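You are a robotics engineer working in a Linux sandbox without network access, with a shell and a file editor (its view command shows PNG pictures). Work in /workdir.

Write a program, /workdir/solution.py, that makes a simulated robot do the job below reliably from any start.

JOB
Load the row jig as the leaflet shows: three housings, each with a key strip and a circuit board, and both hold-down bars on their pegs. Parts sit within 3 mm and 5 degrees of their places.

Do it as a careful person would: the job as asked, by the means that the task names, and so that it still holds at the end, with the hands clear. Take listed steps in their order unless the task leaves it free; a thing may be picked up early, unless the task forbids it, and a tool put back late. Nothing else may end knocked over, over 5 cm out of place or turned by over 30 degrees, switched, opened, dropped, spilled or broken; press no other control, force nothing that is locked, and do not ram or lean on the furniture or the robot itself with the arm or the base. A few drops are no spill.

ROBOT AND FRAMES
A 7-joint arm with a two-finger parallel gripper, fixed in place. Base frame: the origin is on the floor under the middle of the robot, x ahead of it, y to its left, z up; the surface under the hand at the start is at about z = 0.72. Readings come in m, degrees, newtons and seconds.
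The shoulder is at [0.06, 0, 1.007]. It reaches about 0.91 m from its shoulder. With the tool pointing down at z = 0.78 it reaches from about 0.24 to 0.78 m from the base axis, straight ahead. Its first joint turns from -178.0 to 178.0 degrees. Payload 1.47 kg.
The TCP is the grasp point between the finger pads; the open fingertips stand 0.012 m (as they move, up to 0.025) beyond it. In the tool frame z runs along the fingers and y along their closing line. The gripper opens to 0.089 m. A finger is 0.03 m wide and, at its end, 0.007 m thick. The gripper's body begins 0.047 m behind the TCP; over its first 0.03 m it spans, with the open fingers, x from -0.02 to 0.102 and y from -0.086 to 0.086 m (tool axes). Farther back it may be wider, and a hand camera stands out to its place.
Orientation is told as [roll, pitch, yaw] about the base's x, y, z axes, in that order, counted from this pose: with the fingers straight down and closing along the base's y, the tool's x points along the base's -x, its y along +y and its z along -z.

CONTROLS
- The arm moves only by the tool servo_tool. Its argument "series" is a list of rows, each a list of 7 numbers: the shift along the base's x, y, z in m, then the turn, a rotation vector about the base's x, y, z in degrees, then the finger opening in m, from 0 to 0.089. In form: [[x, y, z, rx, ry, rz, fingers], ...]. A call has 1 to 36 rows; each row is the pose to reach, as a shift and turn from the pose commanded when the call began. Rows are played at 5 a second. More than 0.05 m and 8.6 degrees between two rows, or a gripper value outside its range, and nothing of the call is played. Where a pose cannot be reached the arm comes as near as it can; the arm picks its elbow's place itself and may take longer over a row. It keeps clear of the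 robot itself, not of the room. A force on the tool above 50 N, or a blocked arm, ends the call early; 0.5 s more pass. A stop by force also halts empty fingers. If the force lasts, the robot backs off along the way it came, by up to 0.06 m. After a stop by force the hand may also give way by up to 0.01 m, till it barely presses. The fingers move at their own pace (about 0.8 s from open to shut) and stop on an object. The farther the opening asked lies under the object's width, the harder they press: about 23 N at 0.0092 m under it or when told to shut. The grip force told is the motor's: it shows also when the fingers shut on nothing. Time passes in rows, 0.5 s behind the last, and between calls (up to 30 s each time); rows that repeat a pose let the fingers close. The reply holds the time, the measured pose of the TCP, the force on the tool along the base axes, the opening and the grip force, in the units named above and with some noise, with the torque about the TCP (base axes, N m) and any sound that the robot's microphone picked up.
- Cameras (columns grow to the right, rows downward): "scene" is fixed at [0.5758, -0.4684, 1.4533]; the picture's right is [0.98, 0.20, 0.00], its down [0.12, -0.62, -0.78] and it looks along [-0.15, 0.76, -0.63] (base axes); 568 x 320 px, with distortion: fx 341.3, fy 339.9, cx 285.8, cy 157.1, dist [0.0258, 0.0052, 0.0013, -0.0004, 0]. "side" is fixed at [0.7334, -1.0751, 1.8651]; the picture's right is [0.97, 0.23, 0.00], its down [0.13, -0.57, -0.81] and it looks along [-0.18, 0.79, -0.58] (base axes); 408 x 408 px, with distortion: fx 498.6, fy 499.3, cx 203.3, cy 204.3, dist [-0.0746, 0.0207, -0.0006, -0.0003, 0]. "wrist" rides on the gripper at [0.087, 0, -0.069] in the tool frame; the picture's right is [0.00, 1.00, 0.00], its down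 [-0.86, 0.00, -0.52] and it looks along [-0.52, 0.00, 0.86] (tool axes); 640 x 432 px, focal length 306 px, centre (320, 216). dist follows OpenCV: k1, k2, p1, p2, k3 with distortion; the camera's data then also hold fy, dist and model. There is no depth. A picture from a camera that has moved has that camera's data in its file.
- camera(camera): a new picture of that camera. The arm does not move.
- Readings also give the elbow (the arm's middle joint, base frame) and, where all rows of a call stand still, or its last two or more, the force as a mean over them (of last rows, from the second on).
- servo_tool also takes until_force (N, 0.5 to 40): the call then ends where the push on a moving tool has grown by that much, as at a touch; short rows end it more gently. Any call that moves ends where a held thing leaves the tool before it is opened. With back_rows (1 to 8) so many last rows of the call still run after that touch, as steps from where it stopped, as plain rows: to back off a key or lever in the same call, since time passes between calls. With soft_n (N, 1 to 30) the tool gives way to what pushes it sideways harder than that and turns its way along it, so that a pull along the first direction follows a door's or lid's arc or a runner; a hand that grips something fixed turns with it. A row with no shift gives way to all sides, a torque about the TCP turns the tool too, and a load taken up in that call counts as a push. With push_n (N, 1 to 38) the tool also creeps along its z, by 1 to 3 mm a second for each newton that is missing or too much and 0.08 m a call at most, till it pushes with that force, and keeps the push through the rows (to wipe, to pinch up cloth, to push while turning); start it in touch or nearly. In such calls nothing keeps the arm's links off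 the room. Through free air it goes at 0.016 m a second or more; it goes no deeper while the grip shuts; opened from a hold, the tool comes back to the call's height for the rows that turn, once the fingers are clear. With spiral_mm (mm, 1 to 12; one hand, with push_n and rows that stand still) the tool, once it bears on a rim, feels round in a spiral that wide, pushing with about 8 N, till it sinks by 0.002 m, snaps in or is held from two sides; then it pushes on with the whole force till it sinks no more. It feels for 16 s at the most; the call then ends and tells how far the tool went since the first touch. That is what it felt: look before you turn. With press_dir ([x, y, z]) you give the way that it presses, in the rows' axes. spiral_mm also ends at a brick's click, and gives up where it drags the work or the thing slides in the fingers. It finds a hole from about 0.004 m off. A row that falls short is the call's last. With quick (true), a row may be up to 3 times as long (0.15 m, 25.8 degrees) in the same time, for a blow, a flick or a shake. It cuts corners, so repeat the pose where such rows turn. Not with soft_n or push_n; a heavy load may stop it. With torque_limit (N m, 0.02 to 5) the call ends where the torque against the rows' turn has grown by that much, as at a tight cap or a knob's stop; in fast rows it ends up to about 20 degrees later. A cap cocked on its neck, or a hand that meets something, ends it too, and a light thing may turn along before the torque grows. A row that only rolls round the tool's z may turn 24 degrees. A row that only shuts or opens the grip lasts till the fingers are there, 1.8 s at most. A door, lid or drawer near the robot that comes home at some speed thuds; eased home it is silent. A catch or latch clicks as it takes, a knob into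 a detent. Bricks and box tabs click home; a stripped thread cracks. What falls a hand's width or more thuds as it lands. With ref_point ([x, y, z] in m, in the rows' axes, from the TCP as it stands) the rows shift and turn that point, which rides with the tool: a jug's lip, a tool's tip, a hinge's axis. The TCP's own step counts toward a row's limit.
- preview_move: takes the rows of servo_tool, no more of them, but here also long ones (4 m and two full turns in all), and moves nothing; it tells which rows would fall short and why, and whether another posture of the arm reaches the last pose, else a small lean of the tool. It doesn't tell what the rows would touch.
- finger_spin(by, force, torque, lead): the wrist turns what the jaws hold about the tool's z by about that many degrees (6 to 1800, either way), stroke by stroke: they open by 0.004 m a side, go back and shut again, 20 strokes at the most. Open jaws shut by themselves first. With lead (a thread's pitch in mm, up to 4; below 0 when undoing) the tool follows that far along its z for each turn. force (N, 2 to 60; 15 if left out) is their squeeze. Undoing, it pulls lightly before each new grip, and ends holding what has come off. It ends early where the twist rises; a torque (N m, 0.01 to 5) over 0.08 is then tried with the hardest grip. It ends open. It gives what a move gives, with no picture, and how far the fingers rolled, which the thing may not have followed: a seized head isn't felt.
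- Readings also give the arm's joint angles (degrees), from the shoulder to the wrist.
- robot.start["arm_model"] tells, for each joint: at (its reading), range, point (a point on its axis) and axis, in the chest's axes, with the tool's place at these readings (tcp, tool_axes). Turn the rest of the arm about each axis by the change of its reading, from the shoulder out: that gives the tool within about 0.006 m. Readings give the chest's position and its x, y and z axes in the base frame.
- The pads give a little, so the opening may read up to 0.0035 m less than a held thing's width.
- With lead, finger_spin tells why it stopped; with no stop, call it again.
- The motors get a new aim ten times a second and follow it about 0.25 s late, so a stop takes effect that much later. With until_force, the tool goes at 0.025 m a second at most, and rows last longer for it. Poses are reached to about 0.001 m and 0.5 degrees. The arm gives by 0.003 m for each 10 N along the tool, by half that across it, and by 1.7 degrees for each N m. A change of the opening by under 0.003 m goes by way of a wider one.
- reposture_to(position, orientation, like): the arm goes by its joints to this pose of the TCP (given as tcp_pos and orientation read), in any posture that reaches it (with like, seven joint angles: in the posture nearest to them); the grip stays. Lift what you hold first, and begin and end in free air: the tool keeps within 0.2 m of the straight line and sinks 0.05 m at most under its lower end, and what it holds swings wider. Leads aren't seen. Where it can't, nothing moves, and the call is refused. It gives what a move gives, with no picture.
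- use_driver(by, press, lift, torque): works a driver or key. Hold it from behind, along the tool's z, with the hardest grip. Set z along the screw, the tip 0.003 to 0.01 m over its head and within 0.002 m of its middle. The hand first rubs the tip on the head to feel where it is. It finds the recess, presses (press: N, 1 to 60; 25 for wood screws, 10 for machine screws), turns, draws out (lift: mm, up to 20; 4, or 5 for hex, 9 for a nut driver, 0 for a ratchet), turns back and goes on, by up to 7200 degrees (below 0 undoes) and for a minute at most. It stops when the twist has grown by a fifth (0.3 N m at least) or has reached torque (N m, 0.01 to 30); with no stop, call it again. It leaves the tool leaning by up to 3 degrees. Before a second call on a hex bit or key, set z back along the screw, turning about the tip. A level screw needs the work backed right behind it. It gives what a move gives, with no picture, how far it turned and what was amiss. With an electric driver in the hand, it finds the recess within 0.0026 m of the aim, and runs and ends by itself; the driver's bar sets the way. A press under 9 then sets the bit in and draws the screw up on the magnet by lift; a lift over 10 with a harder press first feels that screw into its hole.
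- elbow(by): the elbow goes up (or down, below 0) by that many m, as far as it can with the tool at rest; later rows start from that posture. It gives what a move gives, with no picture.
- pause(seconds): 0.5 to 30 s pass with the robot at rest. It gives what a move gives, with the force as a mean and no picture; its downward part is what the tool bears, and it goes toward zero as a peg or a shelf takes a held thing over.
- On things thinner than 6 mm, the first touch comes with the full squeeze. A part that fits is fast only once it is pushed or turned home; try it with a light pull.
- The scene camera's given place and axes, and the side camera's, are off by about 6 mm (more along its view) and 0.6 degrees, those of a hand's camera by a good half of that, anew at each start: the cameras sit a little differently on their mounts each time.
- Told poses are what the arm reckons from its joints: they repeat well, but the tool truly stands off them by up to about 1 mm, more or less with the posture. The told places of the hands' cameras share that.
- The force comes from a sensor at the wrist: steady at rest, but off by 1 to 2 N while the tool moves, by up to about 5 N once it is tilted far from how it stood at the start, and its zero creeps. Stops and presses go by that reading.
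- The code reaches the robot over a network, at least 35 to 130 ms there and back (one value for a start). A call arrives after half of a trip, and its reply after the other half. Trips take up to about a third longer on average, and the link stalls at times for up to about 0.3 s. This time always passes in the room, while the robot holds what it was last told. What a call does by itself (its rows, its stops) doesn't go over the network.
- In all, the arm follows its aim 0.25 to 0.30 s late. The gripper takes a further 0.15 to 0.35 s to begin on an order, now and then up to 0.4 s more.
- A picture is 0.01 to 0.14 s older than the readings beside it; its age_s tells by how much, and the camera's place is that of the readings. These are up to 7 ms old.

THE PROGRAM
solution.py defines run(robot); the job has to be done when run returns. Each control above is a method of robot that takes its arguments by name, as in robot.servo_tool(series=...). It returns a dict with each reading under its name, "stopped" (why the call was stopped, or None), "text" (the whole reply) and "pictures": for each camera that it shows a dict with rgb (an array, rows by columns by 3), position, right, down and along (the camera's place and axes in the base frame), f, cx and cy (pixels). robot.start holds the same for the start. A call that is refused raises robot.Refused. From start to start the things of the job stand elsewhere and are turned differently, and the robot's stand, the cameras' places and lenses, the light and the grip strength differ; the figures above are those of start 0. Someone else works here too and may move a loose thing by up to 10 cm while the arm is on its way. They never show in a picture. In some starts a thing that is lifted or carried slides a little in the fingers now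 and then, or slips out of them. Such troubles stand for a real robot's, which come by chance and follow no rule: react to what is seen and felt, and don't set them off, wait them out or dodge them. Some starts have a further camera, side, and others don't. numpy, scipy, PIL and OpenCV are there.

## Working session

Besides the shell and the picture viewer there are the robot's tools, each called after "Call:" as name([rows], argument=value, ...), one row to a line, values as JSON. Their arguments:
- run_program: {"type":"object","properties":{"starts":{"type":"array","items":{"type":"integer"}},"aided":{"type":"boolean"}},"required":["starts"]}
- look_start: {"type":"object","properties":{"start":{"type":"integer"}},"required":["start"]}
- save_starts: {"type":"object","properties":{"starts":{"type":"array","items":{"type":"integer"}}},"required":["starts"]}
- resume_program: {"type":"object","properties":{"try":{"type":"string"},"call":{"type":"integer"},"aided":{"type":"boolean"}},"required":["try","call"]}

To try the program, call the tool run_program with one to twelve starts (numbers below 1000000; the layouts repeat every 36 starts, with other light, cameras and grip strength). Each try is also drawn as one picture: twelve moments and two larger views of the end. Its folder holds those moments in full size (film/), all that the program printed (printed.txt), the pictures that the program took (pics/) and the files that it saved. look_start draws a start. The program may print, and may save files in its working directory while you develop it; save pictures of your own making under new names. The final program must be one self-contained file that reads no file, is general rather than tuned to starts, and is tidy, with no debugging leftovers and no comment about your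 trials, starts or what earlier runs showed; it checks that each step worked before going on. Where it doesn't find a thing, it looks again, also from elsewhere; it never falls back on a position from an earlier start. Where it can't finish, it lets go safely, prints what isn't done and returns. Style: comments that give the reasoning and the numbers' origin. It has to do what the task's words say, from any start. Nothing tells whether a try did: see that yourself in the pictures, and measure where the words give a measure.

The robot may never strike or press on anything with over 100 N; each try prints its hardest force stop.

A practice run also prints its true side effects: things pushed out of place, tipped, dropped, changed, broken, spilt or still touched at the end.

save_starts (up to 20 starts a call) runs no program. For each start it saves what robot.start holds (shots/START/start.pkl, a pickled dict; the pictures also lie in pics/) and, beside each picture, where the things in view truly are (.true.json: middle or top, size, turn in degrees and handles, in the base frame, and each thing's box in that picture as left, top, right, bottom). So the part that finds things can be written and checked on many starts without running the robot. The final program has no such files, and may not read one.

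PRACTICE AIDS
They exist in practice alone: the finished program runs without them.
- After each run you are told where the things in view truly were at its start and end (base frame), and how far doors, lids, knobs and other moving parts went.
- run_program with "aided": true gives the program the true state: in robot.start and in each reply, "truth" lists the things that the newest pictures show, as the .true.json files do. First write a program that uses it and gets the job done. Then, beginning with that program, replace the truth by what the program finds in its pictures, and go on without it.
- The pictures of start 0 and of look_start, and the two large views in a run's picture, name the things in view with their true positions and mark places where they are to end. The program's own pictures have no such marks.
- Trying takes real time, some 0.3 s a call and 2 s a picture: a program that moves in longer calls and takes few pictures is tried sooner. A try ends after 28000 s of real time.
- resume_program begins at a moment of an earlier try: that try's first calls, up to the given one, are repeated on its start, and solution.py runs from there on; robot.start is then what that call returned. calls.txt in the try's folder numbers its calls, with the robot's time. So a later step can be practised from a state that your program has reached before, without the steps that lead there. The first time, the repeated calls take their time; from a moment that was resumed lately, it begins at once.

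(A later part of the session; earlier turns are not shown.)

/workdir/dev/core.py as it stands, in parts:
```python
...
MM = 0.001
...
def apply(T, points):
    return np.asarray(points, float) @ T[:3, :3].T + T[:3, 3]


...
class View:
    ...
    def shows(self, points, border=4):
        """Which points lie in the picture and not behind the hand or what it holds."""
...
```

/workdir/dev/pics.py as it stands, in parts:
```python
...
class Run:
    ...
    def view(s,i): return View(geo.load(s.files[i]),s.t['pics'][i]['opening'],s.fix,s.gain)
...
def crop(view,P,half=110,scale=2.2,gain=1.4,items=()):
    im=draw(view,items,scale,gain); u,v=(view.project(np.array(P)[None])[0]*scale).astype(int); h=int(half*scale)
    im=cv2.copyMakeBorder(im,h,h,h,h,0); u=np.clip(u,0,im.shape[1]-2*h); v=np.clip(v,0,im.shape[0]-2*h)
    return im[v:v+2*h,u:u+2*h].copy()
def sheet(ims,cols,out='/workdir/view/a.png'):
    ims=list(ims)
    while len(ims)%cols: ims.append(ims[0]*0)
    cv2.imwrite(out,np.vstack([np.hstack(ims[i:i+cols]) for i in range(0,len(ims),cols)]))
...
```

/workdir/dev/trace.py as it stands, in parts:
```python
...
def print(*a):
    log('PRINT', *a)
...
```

```bash
cd /workdir/dev; for s in 53 56 58 51; do echo == $s; grep -n "INJ\|FILL.*bar\|grip (\|scan hold" ../runs/032_start$s/log.txt | awk '/FILL left hold/{f=1} f' | cut -c1-170 | head -24; done
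```

```text
== 53
348:[682] FILL left hold-down bar t 976.3
349:[682]   grip (369.5 10.8 -0.1 1.0 -0.0 90.4) (0, 0, 11.5, 0, 18) 0.0 0.0 36.5 0.0 -0.0 180.0 short 0.0 stretch 0.762
352:[690]     STOP INJECTED: left the tool in row 1 of 22 F [-0.6, -0.3, 0.2] g 0.0056 J [10.3, 23.2, -0.4, 111.9, -0.2, 45.4, -34.6]
354:[690] FILL left hold-down bar t 991.0
357:[697]   scan hold-down bar cpu 3.9 ['(485.1 8.5 0.5 -0.4 0.1 85.6)']
359:[697]   grip (485.1 8.5 0.5 -0.4 0.1 85.6) (0, 0, 11.5, 0, 18) 0.0 0.0 36.5 0.0 -0.0 180.0 short 0.0 stretch 0.872
362:[705]     STOP INJECTED: left the tool in row 11 of 26 F [-0.8, -0.3, 0.3] g 0.0056 J [18.3, 11.3, 9.1, 130.0, -3.2, 39.3, -15.4]
364:[705] FILL left hold-down bar t 1020.0
367:[712]   scan hold-down bar cpu 5.2 ['(206.6 -0.7 9.2 0.2 -1.3 90.0)', '(368.9 4.2 7.5 23.4 -1.7 91.0)']
369:[712]   grip (206.6 -0.7 9.2 0.2 -1.3 90.0) (0, 0, 11.5, 0, 18) 0.0 0.0 36.5 0.0 -0.0 180.0 short 0.0 stretch 0.606
373:[718] FILL left hold-down bar t 1046.8
377:[725]   grip (207.6 -1.6 9.2 0.1 -1.5 90.0) (0, 0, 11.5, 0, 18) 4.3 0.0 38.7 0.0 -10.0 180.0 short 0.0 stretch 0.673
380:[733]     STOP INJECTED: left the tool in row 8 of 17 F [-0.4, -0.5, 0.3] g 0.006 J [34.8, 14.7, 14.5, 123.1, -3.7, 52.9, 6.6]
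382:[733] FILL left hold-down bar t 1072.0
385:[739]   scan hold-down bar cpu 3.4 ['(368.9 4.2 7.5 23.4 -1.7 91.0)', '(48.6 -2.0 33.1 0.9 0.0 89.2)']
387:[739]   grip (48.6 -2.0 33.1 0.9 0.0 89.2) (0, 0, 11.5, 0, 18) 0.0 0.0 36.5 0.0 -0.0 180.0 short 0.0 stretch 0.559
390:[747]     STOP INJECTED: left the tool in row 5 of 10 F [-0.5, -0.2, 0.1] g 0.0056 J [32.4, 11.9, 28.0, 130.3, -10.3, 40.4, 23.3]
392:[747] FILL left hold-down bar t 1098.9
395:[753]   scan hold-down bar cpu 5.7 ['(368.9 4.2 7.5 23.4 -1.7 91.0)']
397:[753]   grip (368.9 4.2 7.5 23.4 -1.7 91.0) (0, 0, 11.5, 0, 18) 0.0 0.0 36.5 0.0 -0.0 180.0 short 0.0 stretch 0.864
400:[755] FILL left hold-down bar t 1117.0
404:[763]   scan hold-down bar cpu 6.1 []
408:[788]   scan hold-down bar cpu 33.5 []
413:[815]   scan hold-down bar cpu 33.1 []
== 56
470:[964] FILL left hold-down bar t 1505.3
471:[964]   grip (397.2 8.7 -1.1 1.0 -0.1 82.4) (0, 0, 11.5, 0, 18) 0.0 0.0 36.5 0.0 -0.0 180.0 short 0.0 stretch 0.702
474:[972]     STOP INJECTED: left the tool in row 6 of 23 F [-0.4, 0.3, 0.0] g 0.0056 J [9.5, 5.1, -35.8, 139.1, 5.0, 37.0, -30.1]
476:[972] FILL left hold-down bar t 1521.2
482:[981]   scan hold-down bar cpu 4.7 ['(481.1 36.3 -0.5 0.8 0.0 97.1)']
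484:[981]   grip (481.1 36.3 -0.5 0.8 0.0 97.1) (0, 0, 11.5, 0, 18) 0.0 0.0 36.5 0.0 -0.0 180.0 short 0.0 stretch 0.825
488:[990]     STOP INJECTED: left the tool in row 16 of 26 F [-0.4, 0.5, -0.3] g 0.0056 J [15.9, -3.2, -14.4, 148.1, -1.5, 35.0, 2.6]
490:[990] FILL left hold-down bar t 1556.9
494:[997]   grip (93.4 -0.3 30.3 -0.3 0.1 90.1) (0, 0, 11.5, 0, 18) 0.0 0.0 36.5 0.0 -0.0 180.0 short 0.0 stretch 0.466
497:[1005]     STOP INJECTED: left the tool in row 6 of 12 F [-0.3, 0.4, -0.4] g 0.0056 J [32.9, -0.2, -14.5, 145.0, 0.3, 34.6, 18.1]
499:[1005] FILL left hold-down bar t 1582.8
502:[1012]   scan hold-down bar cpu 3.7 ['(-32.5 -1.3 29.8 -0.2 -0.1 89.9)']
504:[1012]   grip (-32.5 -1.3 29.8 -0.2 -0.1 89.9) (0, 0, 11.5, 0, 18) 0.0 0.0 36.5 0.0 -0.0 180.0 short 0.0 stretch 0.463
507:[1020]     STOP INJECTED: left the tool in row 3 of 8 F [-0.3, 0.3, -0.2] g 0.0052 J [35.7, 0.3, -17.4, 144.2, 0.6, 35.5, 18.1]
509:[1020] FILL left hold-down bar t 1610.9
512:[1027]   scan hold-down bar cpu 3.8 ['(-82.1 -0.4 38.5 -0.3 0.1 90.0)']
514:[1027]   grip (-82.1 -0.4 38.5 -0.3 0.1 90.0) (0, 0, 11.5, 0, 18) 0.0 0.0 36.5 0.0 -0.0 180.0 short 0.0 stretch 0.486
521:[1043] FILL left hold-down bar t 1646.1
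526:[1049] FILL right hold-down bar t 1654.2
533:[1078]   scan hold-down bar cpu 27.0 []
538:[1105]   scan hold-down bar cpu 27.3 []
544:[1133]   scan hold-down bar cpu 29.8 []
== 58
274:[486] FILL left hold-down bar t 727.0
275:[486]   grip (379.4 -17.3 -0.9 0.0 -0.1 89.6) (0, 0, 11.5, 0, 18) 0.0 0.0 36.5 0.0 -0.0 180.0 short 0.0 stretch 0.704
278:[494]     STOP INJECTED: left the tool in row 5 of 22 F [-0.1, 0.0, -0.2] g 0.0053 J [-14.5, 8.0, -18.2, 135.0, 4.1, 36.9, -35.5]
280:[494] FILL left hold-down bar t 742.4
285:[503]   scan hold-down bar cpu 2.8 ['(507.6 -15.0 0.0 -0.6 0.1 100.7)', '(270.2 -0.0 8.3 0.4 -1.5 89.4)']
287:[503]   grip (270.2 -0.0 8.3 0.4 -1.5 89.4) (0, 0, 11.5, 0, 18) 0.0 0.0 36.5 0.0 -0.0 180.0 short 0.0 stretch 0.601
291:[510] FILL left hold-down bar t 768.3
299:[520]   grip (269.5 -0.1 8.7 -0.0 -1.4 89.6) (0, 0, 11.5, 0, 18) 4.3 0.0 38.7 0.0 -10.0 180.0 short 0.0 stretch 0.658
303:[529]     STOP INJECTED: left the tool in row 13 of 19 F [-0.2, 0.3, -0.3] g 0.006 J [48.3, 5.2, -38.1, 137.0, 6.5, 48.6, 5.7]
305:[529] FILL left hold-down bar t 797.2
309:[536]   scan hold-down bar cpu 4.4 ['(507.6 -15.0 0.0 -0.6 0.1 100.7)']
311:[536]   grip (507.6 -15.0 0.0 -0.6 0.1 100.7) (0, 0, 11.5, 0, 18) 0.0 0.0 36.5 0.0 -0.0 180.0 short 0.0 stretch 0.859
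314:[544]     STOP INJECTED: left the tool in row 9 of 26 F [0.0, 0.1, -0.1] g 0.0056 J [73.9, -28.4, -105.8, 132.4, -39.3, 46.1, -4.0]
316:[544] FILL left hold-down bar t 827.5
321:[555]   scan hold-down bar cpu 2.5 ['(266.7 -1.5 8.1 -0.0 -1.6 89.3)']
323:[555]   grip (266.7 -1.5 8.1 -0.0 -1.6 89.3) (0, 0, 11.5, 0, 18) 4.3 0.0 38.7 0.0 -10.0 180.0 short 0.0 stretch 0.653
326:[563]     STOP INJECTED: left the tool in row 1 of 19 F [-0.1, 0.3, -0.4] g 0.006 J [-30.9, 15.2, -1.8, 122.1, -6.4, 51.3, -27.8]
328:[563] FILL left hold-down bar t 858.6
331:[569]   scan hold-down bar cpu 2.4 ['(261.7 -1.1 8.4 -0.5 -1.4 89.2)']
333:[569]   grip (261.7 -1.1 8.4 -0.5 -1.4 89.2) (0, 0, 11.5, 0, 18) 0.0 0.0 36.5 0.0 -0.0 180.0 short 0.0 stretch 0.588
338:[577] FILL left hold-down bar t 883.3
342:[585]   scan hold-down bar cpu 2.9 ['(205.7 -2.2 8.5 -1.8 -1.3 89.0)']
344:[585]   grip (205.7 -2.2 8.5 -1.8 -1.3 89.0) (0, 0, 11.5, 0, 18) 0.0 0.0 36.5 0.0 -0.0 180.0 short 0.0 stretch 0.533
352:[601] FILL left hold-down bar t 918.4
== 51
265:[483] FILL left hold-down bar t 734.5
266:[483]   grip (378.2 37.6 -0.7 0.7 0.0 91.0) (0, 0, 11.5, 0, 18) 0.0 0.0 36.5 0.0 -0.0 180.0 short 0.0 stretch 0.803
269:[491]     STOP INJECTED: left the tool in row 18 of 23 F [0.6, -0.4, -0.3] g 0.0056 J [47.5, 10.3, 12.4, 131.2, -3.5, 38.9, 17.4]
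271:[491] FILL left hold-down bar t 752.8
274:[497]   scan hold-down bar cpu 4.5 ['(517.6 20.5 0.4 0.1 0.1 85.9)']
276:[497]   grip (517.6 20.5 0.4 0.1 0.1 85.9) (0, 0, 11.5, 0, 18) 0.0 0.0 36.5 0.0 -0.0 180.0 short 0.0 stretch 0.925
279:[505]     STOP INJECTED: left the tool in row 1 of 27 F [0.1, -0.2, -0.6] g 0.0056 J [3.6, 40.7, -3.9, 83.6, 2.9, 55.8, -43.0]
281:[505] FILL left hold-down bar t 780.7
285:[512]   grip (515.9 18.9 0.4 -1.0 -0.1 85.8) (0, 0, 11.5, 0, 18) 0.0 0.0 36.5 0.0 -0.0 180.0 short 0.0 stretch 0.915
289:[521]     STOP INJECTED: left the tool in row 6 of 27 F [0.2, -0.3, -0.5] g 0.0056 J [2.1, 23.6, 8.3, 111.8, -4.8, 45.0, -31.7]
291:[521] FILL left hold-down bar t 806.2
294:[528]   scan hold-down bar cpu 2.2 ['(390.2 4.3 0.3 0.2 -0.1 88.0)']
296:[528]   grip (390.2 4.3 0.3 0.2 -0.1 88.0) (0, 0, 11.5, 0, 18) 0.0 0.0 36.5 0.0 -0.0 180.0 short 0.0 stretch 0.771
299:[536]     STOP INJECTED: left the tool in row 17 of 23 F [0.1, -0.4, -0.3] g 0.0056 J [33.4, 11.3, 26.6, 131.5, -8.4, 38.5, 20.8]
301:[536] FILL left hold-down bar t 835.0
304:[543]   scan hold-down bar cpu 3.9 ['(-43.5 -1.5 37.4 -1.1 3.4 85.1)']
306:[543]   grip (-43.5 -1.5 37.4 -1.1 3.4 85.1) (0, 0, 11.5, 0, 18) 0.0 0.0 36.5 0.0 -0.0 180.0 short 0.0 stretch 0.594
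313:[569] FILL left hold-down bar t 882.2
321:[578] FILL right hold-down bar t 892.9
326:[605]   scan hold-down bar cpu 26.0 ['(-71.8 2.1 35.0 36.2 -0.0 89.8)']
327:[605]   grip (-71.8 2.1 35.0 36.2 -0.0 89.8) (0, 0, 11.5, 0, 18) 0.0 0.0 36.5 0.0 -0.0 180.0 short 2.9 stretch 0.571
330:[611] FILL right hold-down bar t 966.2
336:[620]   grip (-72.3 2.1 35.4 35.2 -0.0 89.5) (0, 0, 11.5, 0, 18) -4.3 0.0 38.7 0.0 10.0 180.0 short 2.1 stretch 0.497
340:[627] FILL right hold-down bar t 990.1
```

```bash
cd /workdir/dev; python3 - <<'E'
from pics import *
ims=[]
for s in (53,56,58,51):
    im=cv2.imread(sorted(glob.glob(f'/workdir/runs/032_start{s}/film/*'))[-1]); print(im.shape); ims.append(im)
sheet(ims,2)
E
```

```text
(400, 640, 3)
(400, 640, 3)
(400, 640, 3)
(400, 640, 3)
```

View /workdir/view/a.png

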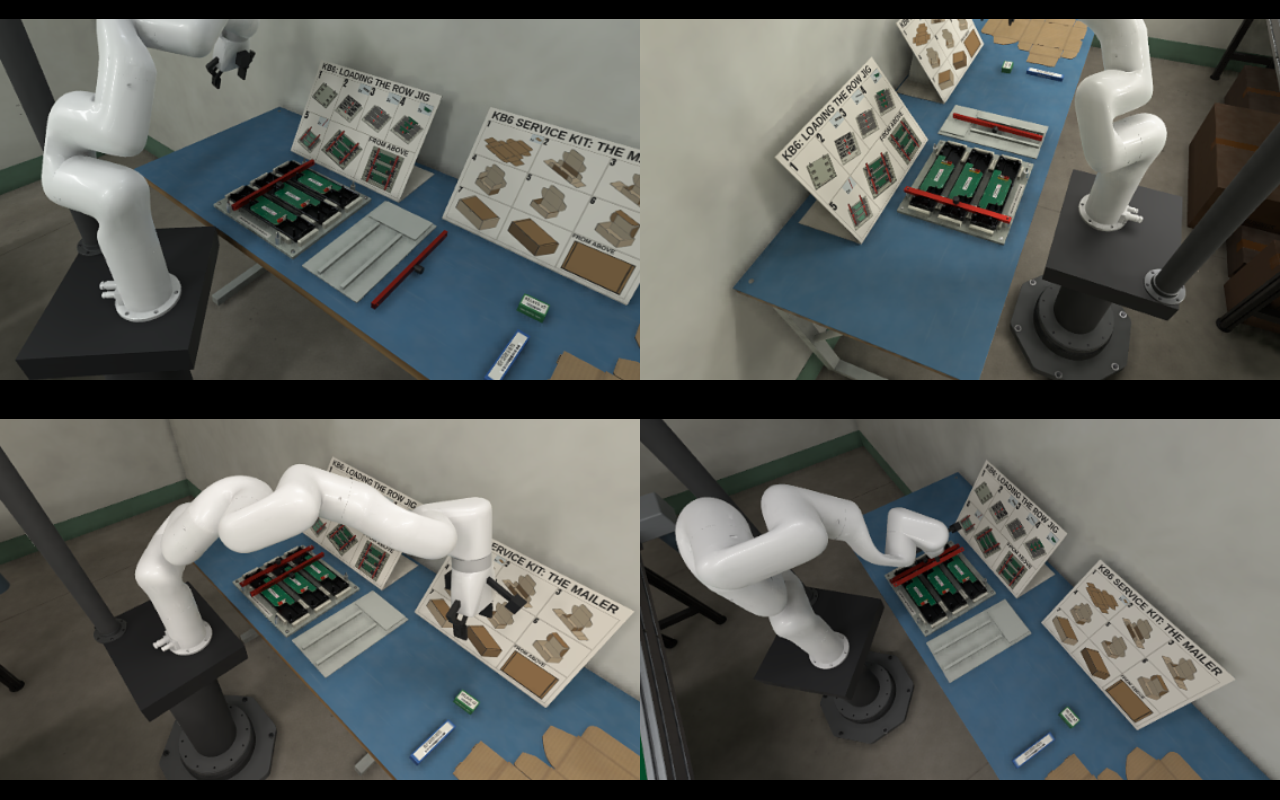

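```bash
cd /workdir/dev; python3 - <<'E'
from pics import *
ims=[]
def near(run,calls,u,v,n=2):
    r=Run(run); P=apply(r.J,np.array([u,v,20])*MM); out=[]
    c=[(np.linalg.norm(r.view(i).camera[:3,3]-P),i) for i,k in enumerate(r.calls) if calls[0]<=k<=calls[1] and r.view(i).shows(P[None],40)[0]]
    for d,i in sorted(c)[:n]:
        im=crop(r.view(i),P,half=75,scale=2.6,gain=1.4); cv2.putText(im,f'{run}:{r.calls[i]}',(5,15),0,0.5,(0,255,255),1); out.append(im)
    return out
ims+=near('032_start53',(755,763),369,4)
ims+=near('032_start53',(748,753),-30,0)
ims+=near('032_start56',(973,981),290,0)
ims+=near('032_start58',(530,536),-30,0)
ims+=near('032_start51',(606,620),-72,0,4)
sheet(ims,4)
E
```

```text
(no output)
```

View /workdir/view/a.png

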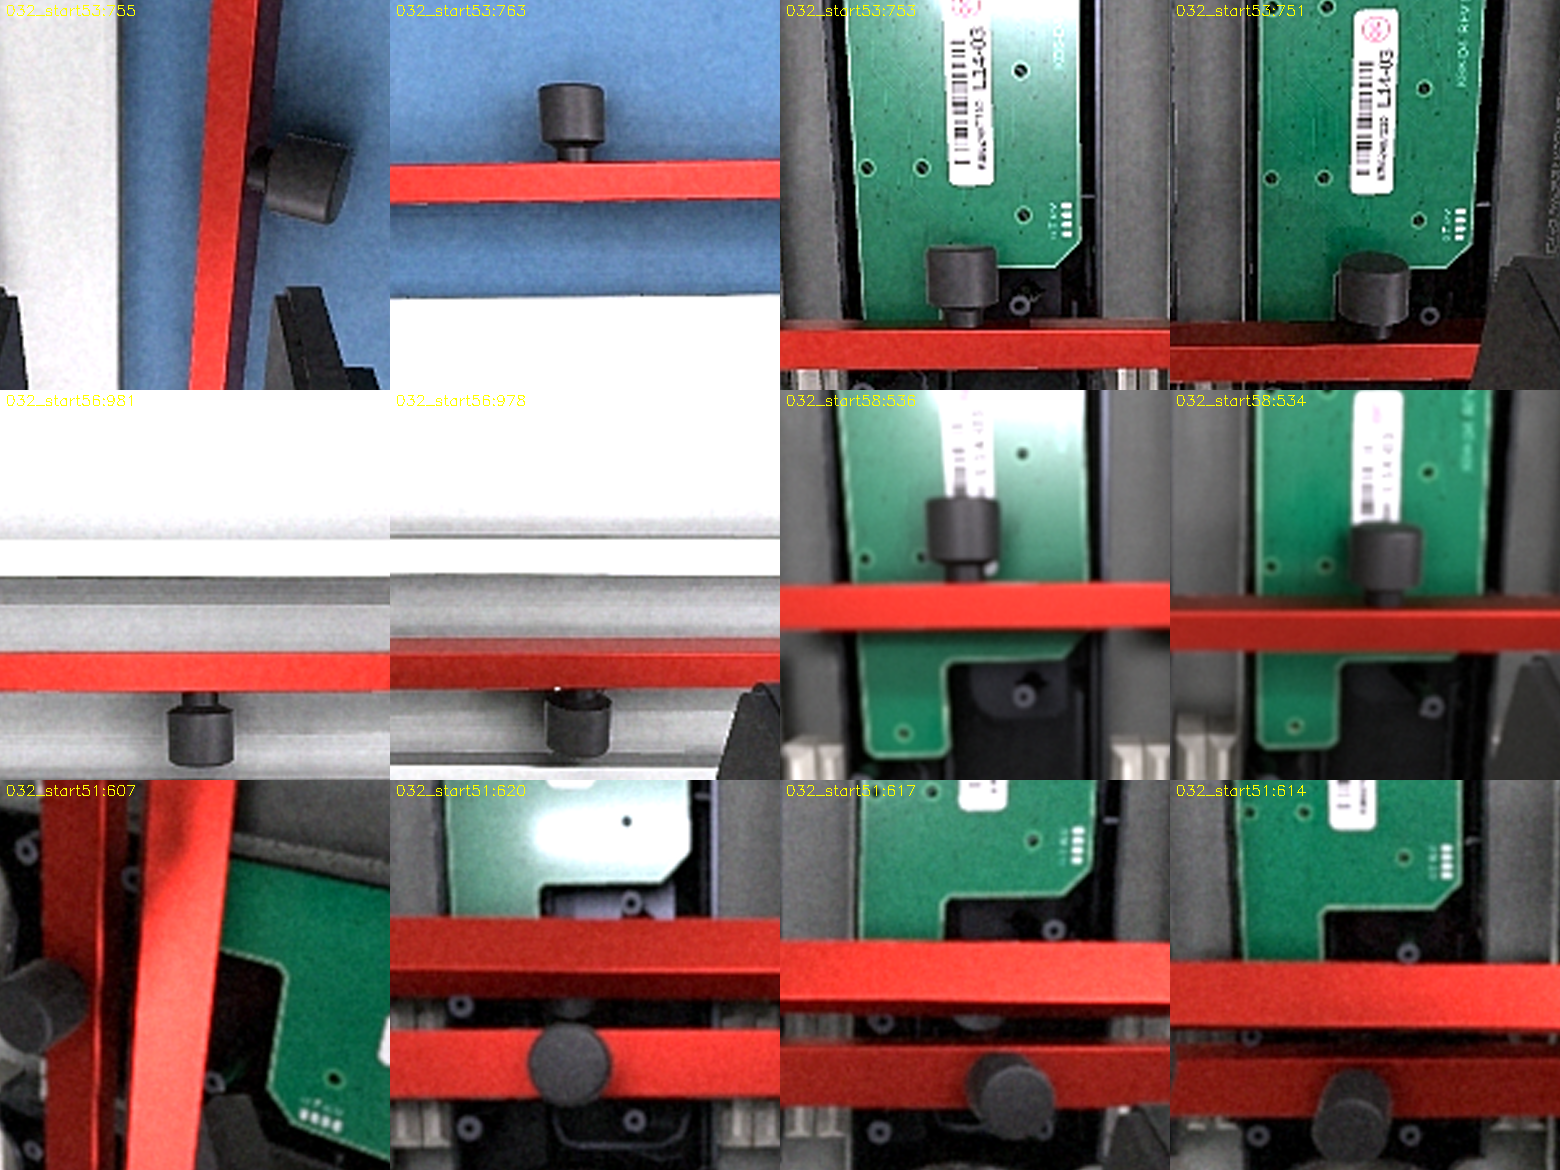

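```bash
cd /workdir/dev; awk -F']' '{c=substr($1,2)+0} c>=33 && c<=62' ../runs/032_start54/log.txt | cut -c1-200 | head -30; echo; awk -F']' '{c=substr($1,2)+0} c>=122 && c<=140' ../runs/032_start51/log.txt | cut -c1-200 | head -14
```

```text
[33]     STOP INJECTED: left the tool in row 5 of 16 F [0.3, -0.1, 0.3] g 0.0696 J [63.0, 12.8, 4.3, 136.7, -0.7, 30.4, -67.0]
[33] PRINT front housing: the way is blocked
[34]     STOP stopped in row 2: the force on the tool changed by as much as was aske F [-0.3, 0.3, 0.7] g 0.0696 J [62.9, 12.9, 4.5, 136.7, -0.8, 30.4, -67.0]
[37] FILL front housing t 75.7
[37]   recheck housing (-144.3 -88.1 37.3 -0.1 0.4 0.3)
[44]       fit 0.27 seen 2.59 (-143.1 -87.5 27.9 1.0 -8.7 -1.0) d 1.3 0.6 -9.3 1.1 -9.1 -1.3
[44]   scan housing cpu 2.8 ['(-333.7 150.5 -0.6 0.6 -0.1 16.6)', '(-320.7 -12.8 -0.2 -0.1 0.3 1.4)', '(-188.7 -87.9 19.0 0.4 -8.7 -0.4)']
[44]   inspect  
[44]   grip (-188.7 -87.9 19.0 0.4 -8.7 -0.4) (0, 0, 3, 0, 69.5) 0.0 0.0 21.6 0.0 -0.0 -0.0 short 0.0 stretch 0.610
[46]       fit 0.84 seen 0.89 (-188.8 -87.9 19.0 0.4 -8.8 -0.5) d -0.1 0.0 -0.1 -0.0 -0.1 -0.0
[51]     watch True (-188.6 -88.2 38.9 0.3 -8.7 -0.4) slide 0.6 -0.2 -0.2 0.0 0.1 0.0 g 0.0693 J3,7 [2.1, -48.5]
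[52]     STOP INJECTED: left the tool in row 4 of 13 F [0.2, 0.7, 0.2] g 0.0693 J [57.0, 10.0, 2.5, 140.7, -1.0, 29.6, -74.8]
[52] PRINT front housing: the way is blocked
[53]     STOP stopped in row 2: the force on the tool changed by as much as was aske F [-0.2, 0.6, 0.0] g 0.0693 J [56.9, 10.0, 2.6, 140.6, -1.0, 29.6, -74.8]
[56] FILL front housing t 105.3
[56]   recheck housing (-80.8 -88.4 37.1 -0.0 -0.0 0.1)

[122]     STOP INJECTED: left the tool in row 22 of 31 F [0.3, -0.6, 0.3] g 0.0686 J [78.9, 30.2, -24.1, 112.8, 18.5, 40.1, 88.3]
[122] PRINT back housing: the way is blocked
[123]     STOP stopped in row 2: the force on the tool changed by as much as was aske F [0.1, -0.9, 0.2] g 0.0686 J [78.8, 30.1, -24.0, 112.8, 18.5, 40.2, 88.3]
[126] FILL back housing t 238.3
[126]   recheck housing (-82.2 88.3 36.7 0.2 0.2 0.0)
[130]     elbow J3 -34.5 -> -12.2 None
[134]       fit 0.29 seen 2.61 (-78.1 87.1 23.2 -11.9 7.2 0.9) d 4.1 -1.3 -13.4 -12.0 7.0 0.9
[134]   scan housing cpu 4.8 ['(-127.9 88.4 25.8 0.6 7.4 0.9)']
[134]   inspect  
[134]   grip (-127.9 88.4 25.8 0.6 7.4 0.9) (-25, 0, 3, 0, 69.5) -25.0 0.0 21.6 0.0 -0.0 180.0 short 0.0 stretch 0.719
[136]       fit 0.87 seen 0.76 (-127.8 88.4 25.7 0.6 7.4 0.9) d 0.1 0.0 -0.1 -0.0 0.0 -0.0
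```

```bash
cd /workdir/dev; cat >> pics.py <<'E'
def near(run,calls,u,v,n=2,half=75,scale=2.6,gain=1.4,z=20):
    r=Run(run); P=apply(r.J,np.array([u,v,z])*MM); out=[]
    c=[(np.linalg.norm(r.view(i).camera[:3,3]-P),i) for i,k in enumerate(r.calls) if calls[0]<=k<=calls[1] and r.view(i).shows(P[None],40)[0]]
    for d,i in sorted(c)[:n]:
        im=crop(r.view(i),P,half=half,scale=scale,gain=gain); cv2.putText(im,f'{run}:{r.calls[i]}',(5,15),0,0.5,(0,255,255),1); out.append(im)
    return out
E
python3 drops.py 031; awk -F']' '{c=substr($1,2)+0} c>=321 && c<=345' ../runs/031_start54/log.txt | cut -c1-160 | head -14;  awk -F']' '{c=substr($1,2)+0} c>=160 && c<=170' ../runs/031_start56/log.txt | cut -c1-160 | head
```

```text
== 031_start53 9 falls; [372] PRINT The jig is loaded. [372] end t 556.8 cpu 33
== 031_start54 7 falls; [691] PRINT Not in place: back key strip. [691] end t 1191.0 cpu 225
   277 back key strip (10.1 97.1 24.1 46.0 0.1 -0.1) SMMSMNSNMMMSSMSSMMMSNSM
== 031_start56 7 falls; [454] PRINT Not in place: back key strip. [454] end t 785.7 cpu 125
   233 middle key strip (80.2 1.6 24.9 0.6 -2.9 1.1) MMC
   342 back key strip (no fall) SNSSS
== 031_start58 9 falls; [498] PRINT The jig is loaded. [498] end t 743.5 cpu 51
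   334 back key strip (18.4 99.7 21.7 -36.2 1.7 -5.1) HHMMMMCMMr
[321]       fit 0.81 seen 3.00 (9.7 96.7 25.2 50.8 -0.1 -0.2) d -0.6 0.0 1.2 4.8 -0.3 -0.1
[321]   inspect ho87.8:0.91/2.5 
[321]   grip (9.7 96.7 25.2 50.8 -0.1 -0.2) (0, 0, 1.5, 0, 16) 0.0 2.2 27.1 5.0 -0.0 180.0 short 0.9 stretch 0.551
[323]       fit 0.95 seen 0.61 (9.9 96.7 25.2 50.8 0.0 -0.3) d 0.2 -0.0 0.0 0.0 -0.0 -0.1
[325]     STOP stopped in row 3: the force on the tool changed by as much as was aske F [-1.1, -1.3, -1.4] g 0.0251 J [8.4, 47.5, 48.4, 135.1, 32.3, -47.3, 41.8
[325] PRINT back key strip: the fingers meet something
[325] FILL back key strip t 513.9
[325]   recheck key strip (9.9 96.7 25.2 50.8 0.0 -0.3)
[327]     elbow J3 53.2 -> 9.4 None
[330]     elbow J3 -55.6 -> -33.6 None
[334]       fit 0.79 seen 3.00 (10.0 97.3 25.4 51.4 -0.1 -0.1) d 0.1 0.6 -0.4 0.6 0.1 0.2
[334]   scan key strip cpu 4.3 []
[334]   inspect ho88.3:0.83/2.7 
[334] sweep True
[160]       fit 0.25 seen 3.00 (259.0 -6.6 40.8 -0.2 4.5 1.8) d -5.2 -3.1 -4.3 -0.6 4.6 1.6
[160]   scan key strip cpu 4.7 ['(262.9 -32.8 20.3 3.7 -3.8 0.5)', '(256.7 -86.3 16.8 -43.3 -0.2 -0.1)']
[160]   inspect  
[160]   grip (262.9 -32.8 20.3 3.7 -3.8 0.5) (0, 0, 1.5, 0, 16) 0.0 0.0 26.5 0.0 -0.0 180.0 short 0.0 stretch 0.479
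[162]       fit 0.94 seen 1.00 (263.1 -32.6 20.5 3.7 -3.8 0.5) d 0.2 0.2 0.2 -0.0 -0.0 -0.1
[167]     watch True (263.2 -32.4 40.4 3.6 -4.0 0.4) slide 0.2 -0.3 -0.1 -0.1 -0.1 0.1 g 0.0159 J3,7 [11.0, 59.7]
[168]     STOP INJECTED: left the tool in row 12 of 15 F [0.1, 0.2, 0.1] g 0.0036 J [-27.8, -11.4, 36.2, 161.3, 14.0, 28.6, 85.6]
[168] PRINT front key strip: it slipped out of the fingers
[168] FILL front key strip t 281.2
[168]   recheck key strip (58.9 -86.4 44.9 0.0 0.0 0.0)
```

```bash
cd /workdir/dev; python3 - <<'E'
from pics import *
ims=[]
ims+=near('031_start54',(312,334),10,97,4,half=100,scale=1.95)
ims+=near('031_start56',(153,160),257,-86,2,half=100,scale=1.95,gain=1.1)
ims+=near('031_start56',(342,385),257,-86,2,half=100,scale=1.95,gain=1.1)
ims+=near('031_start58',(334,380),18,99,4,half=100,scale=1.95)
sheet(ims,4)
E
```

```text
(no output)
```

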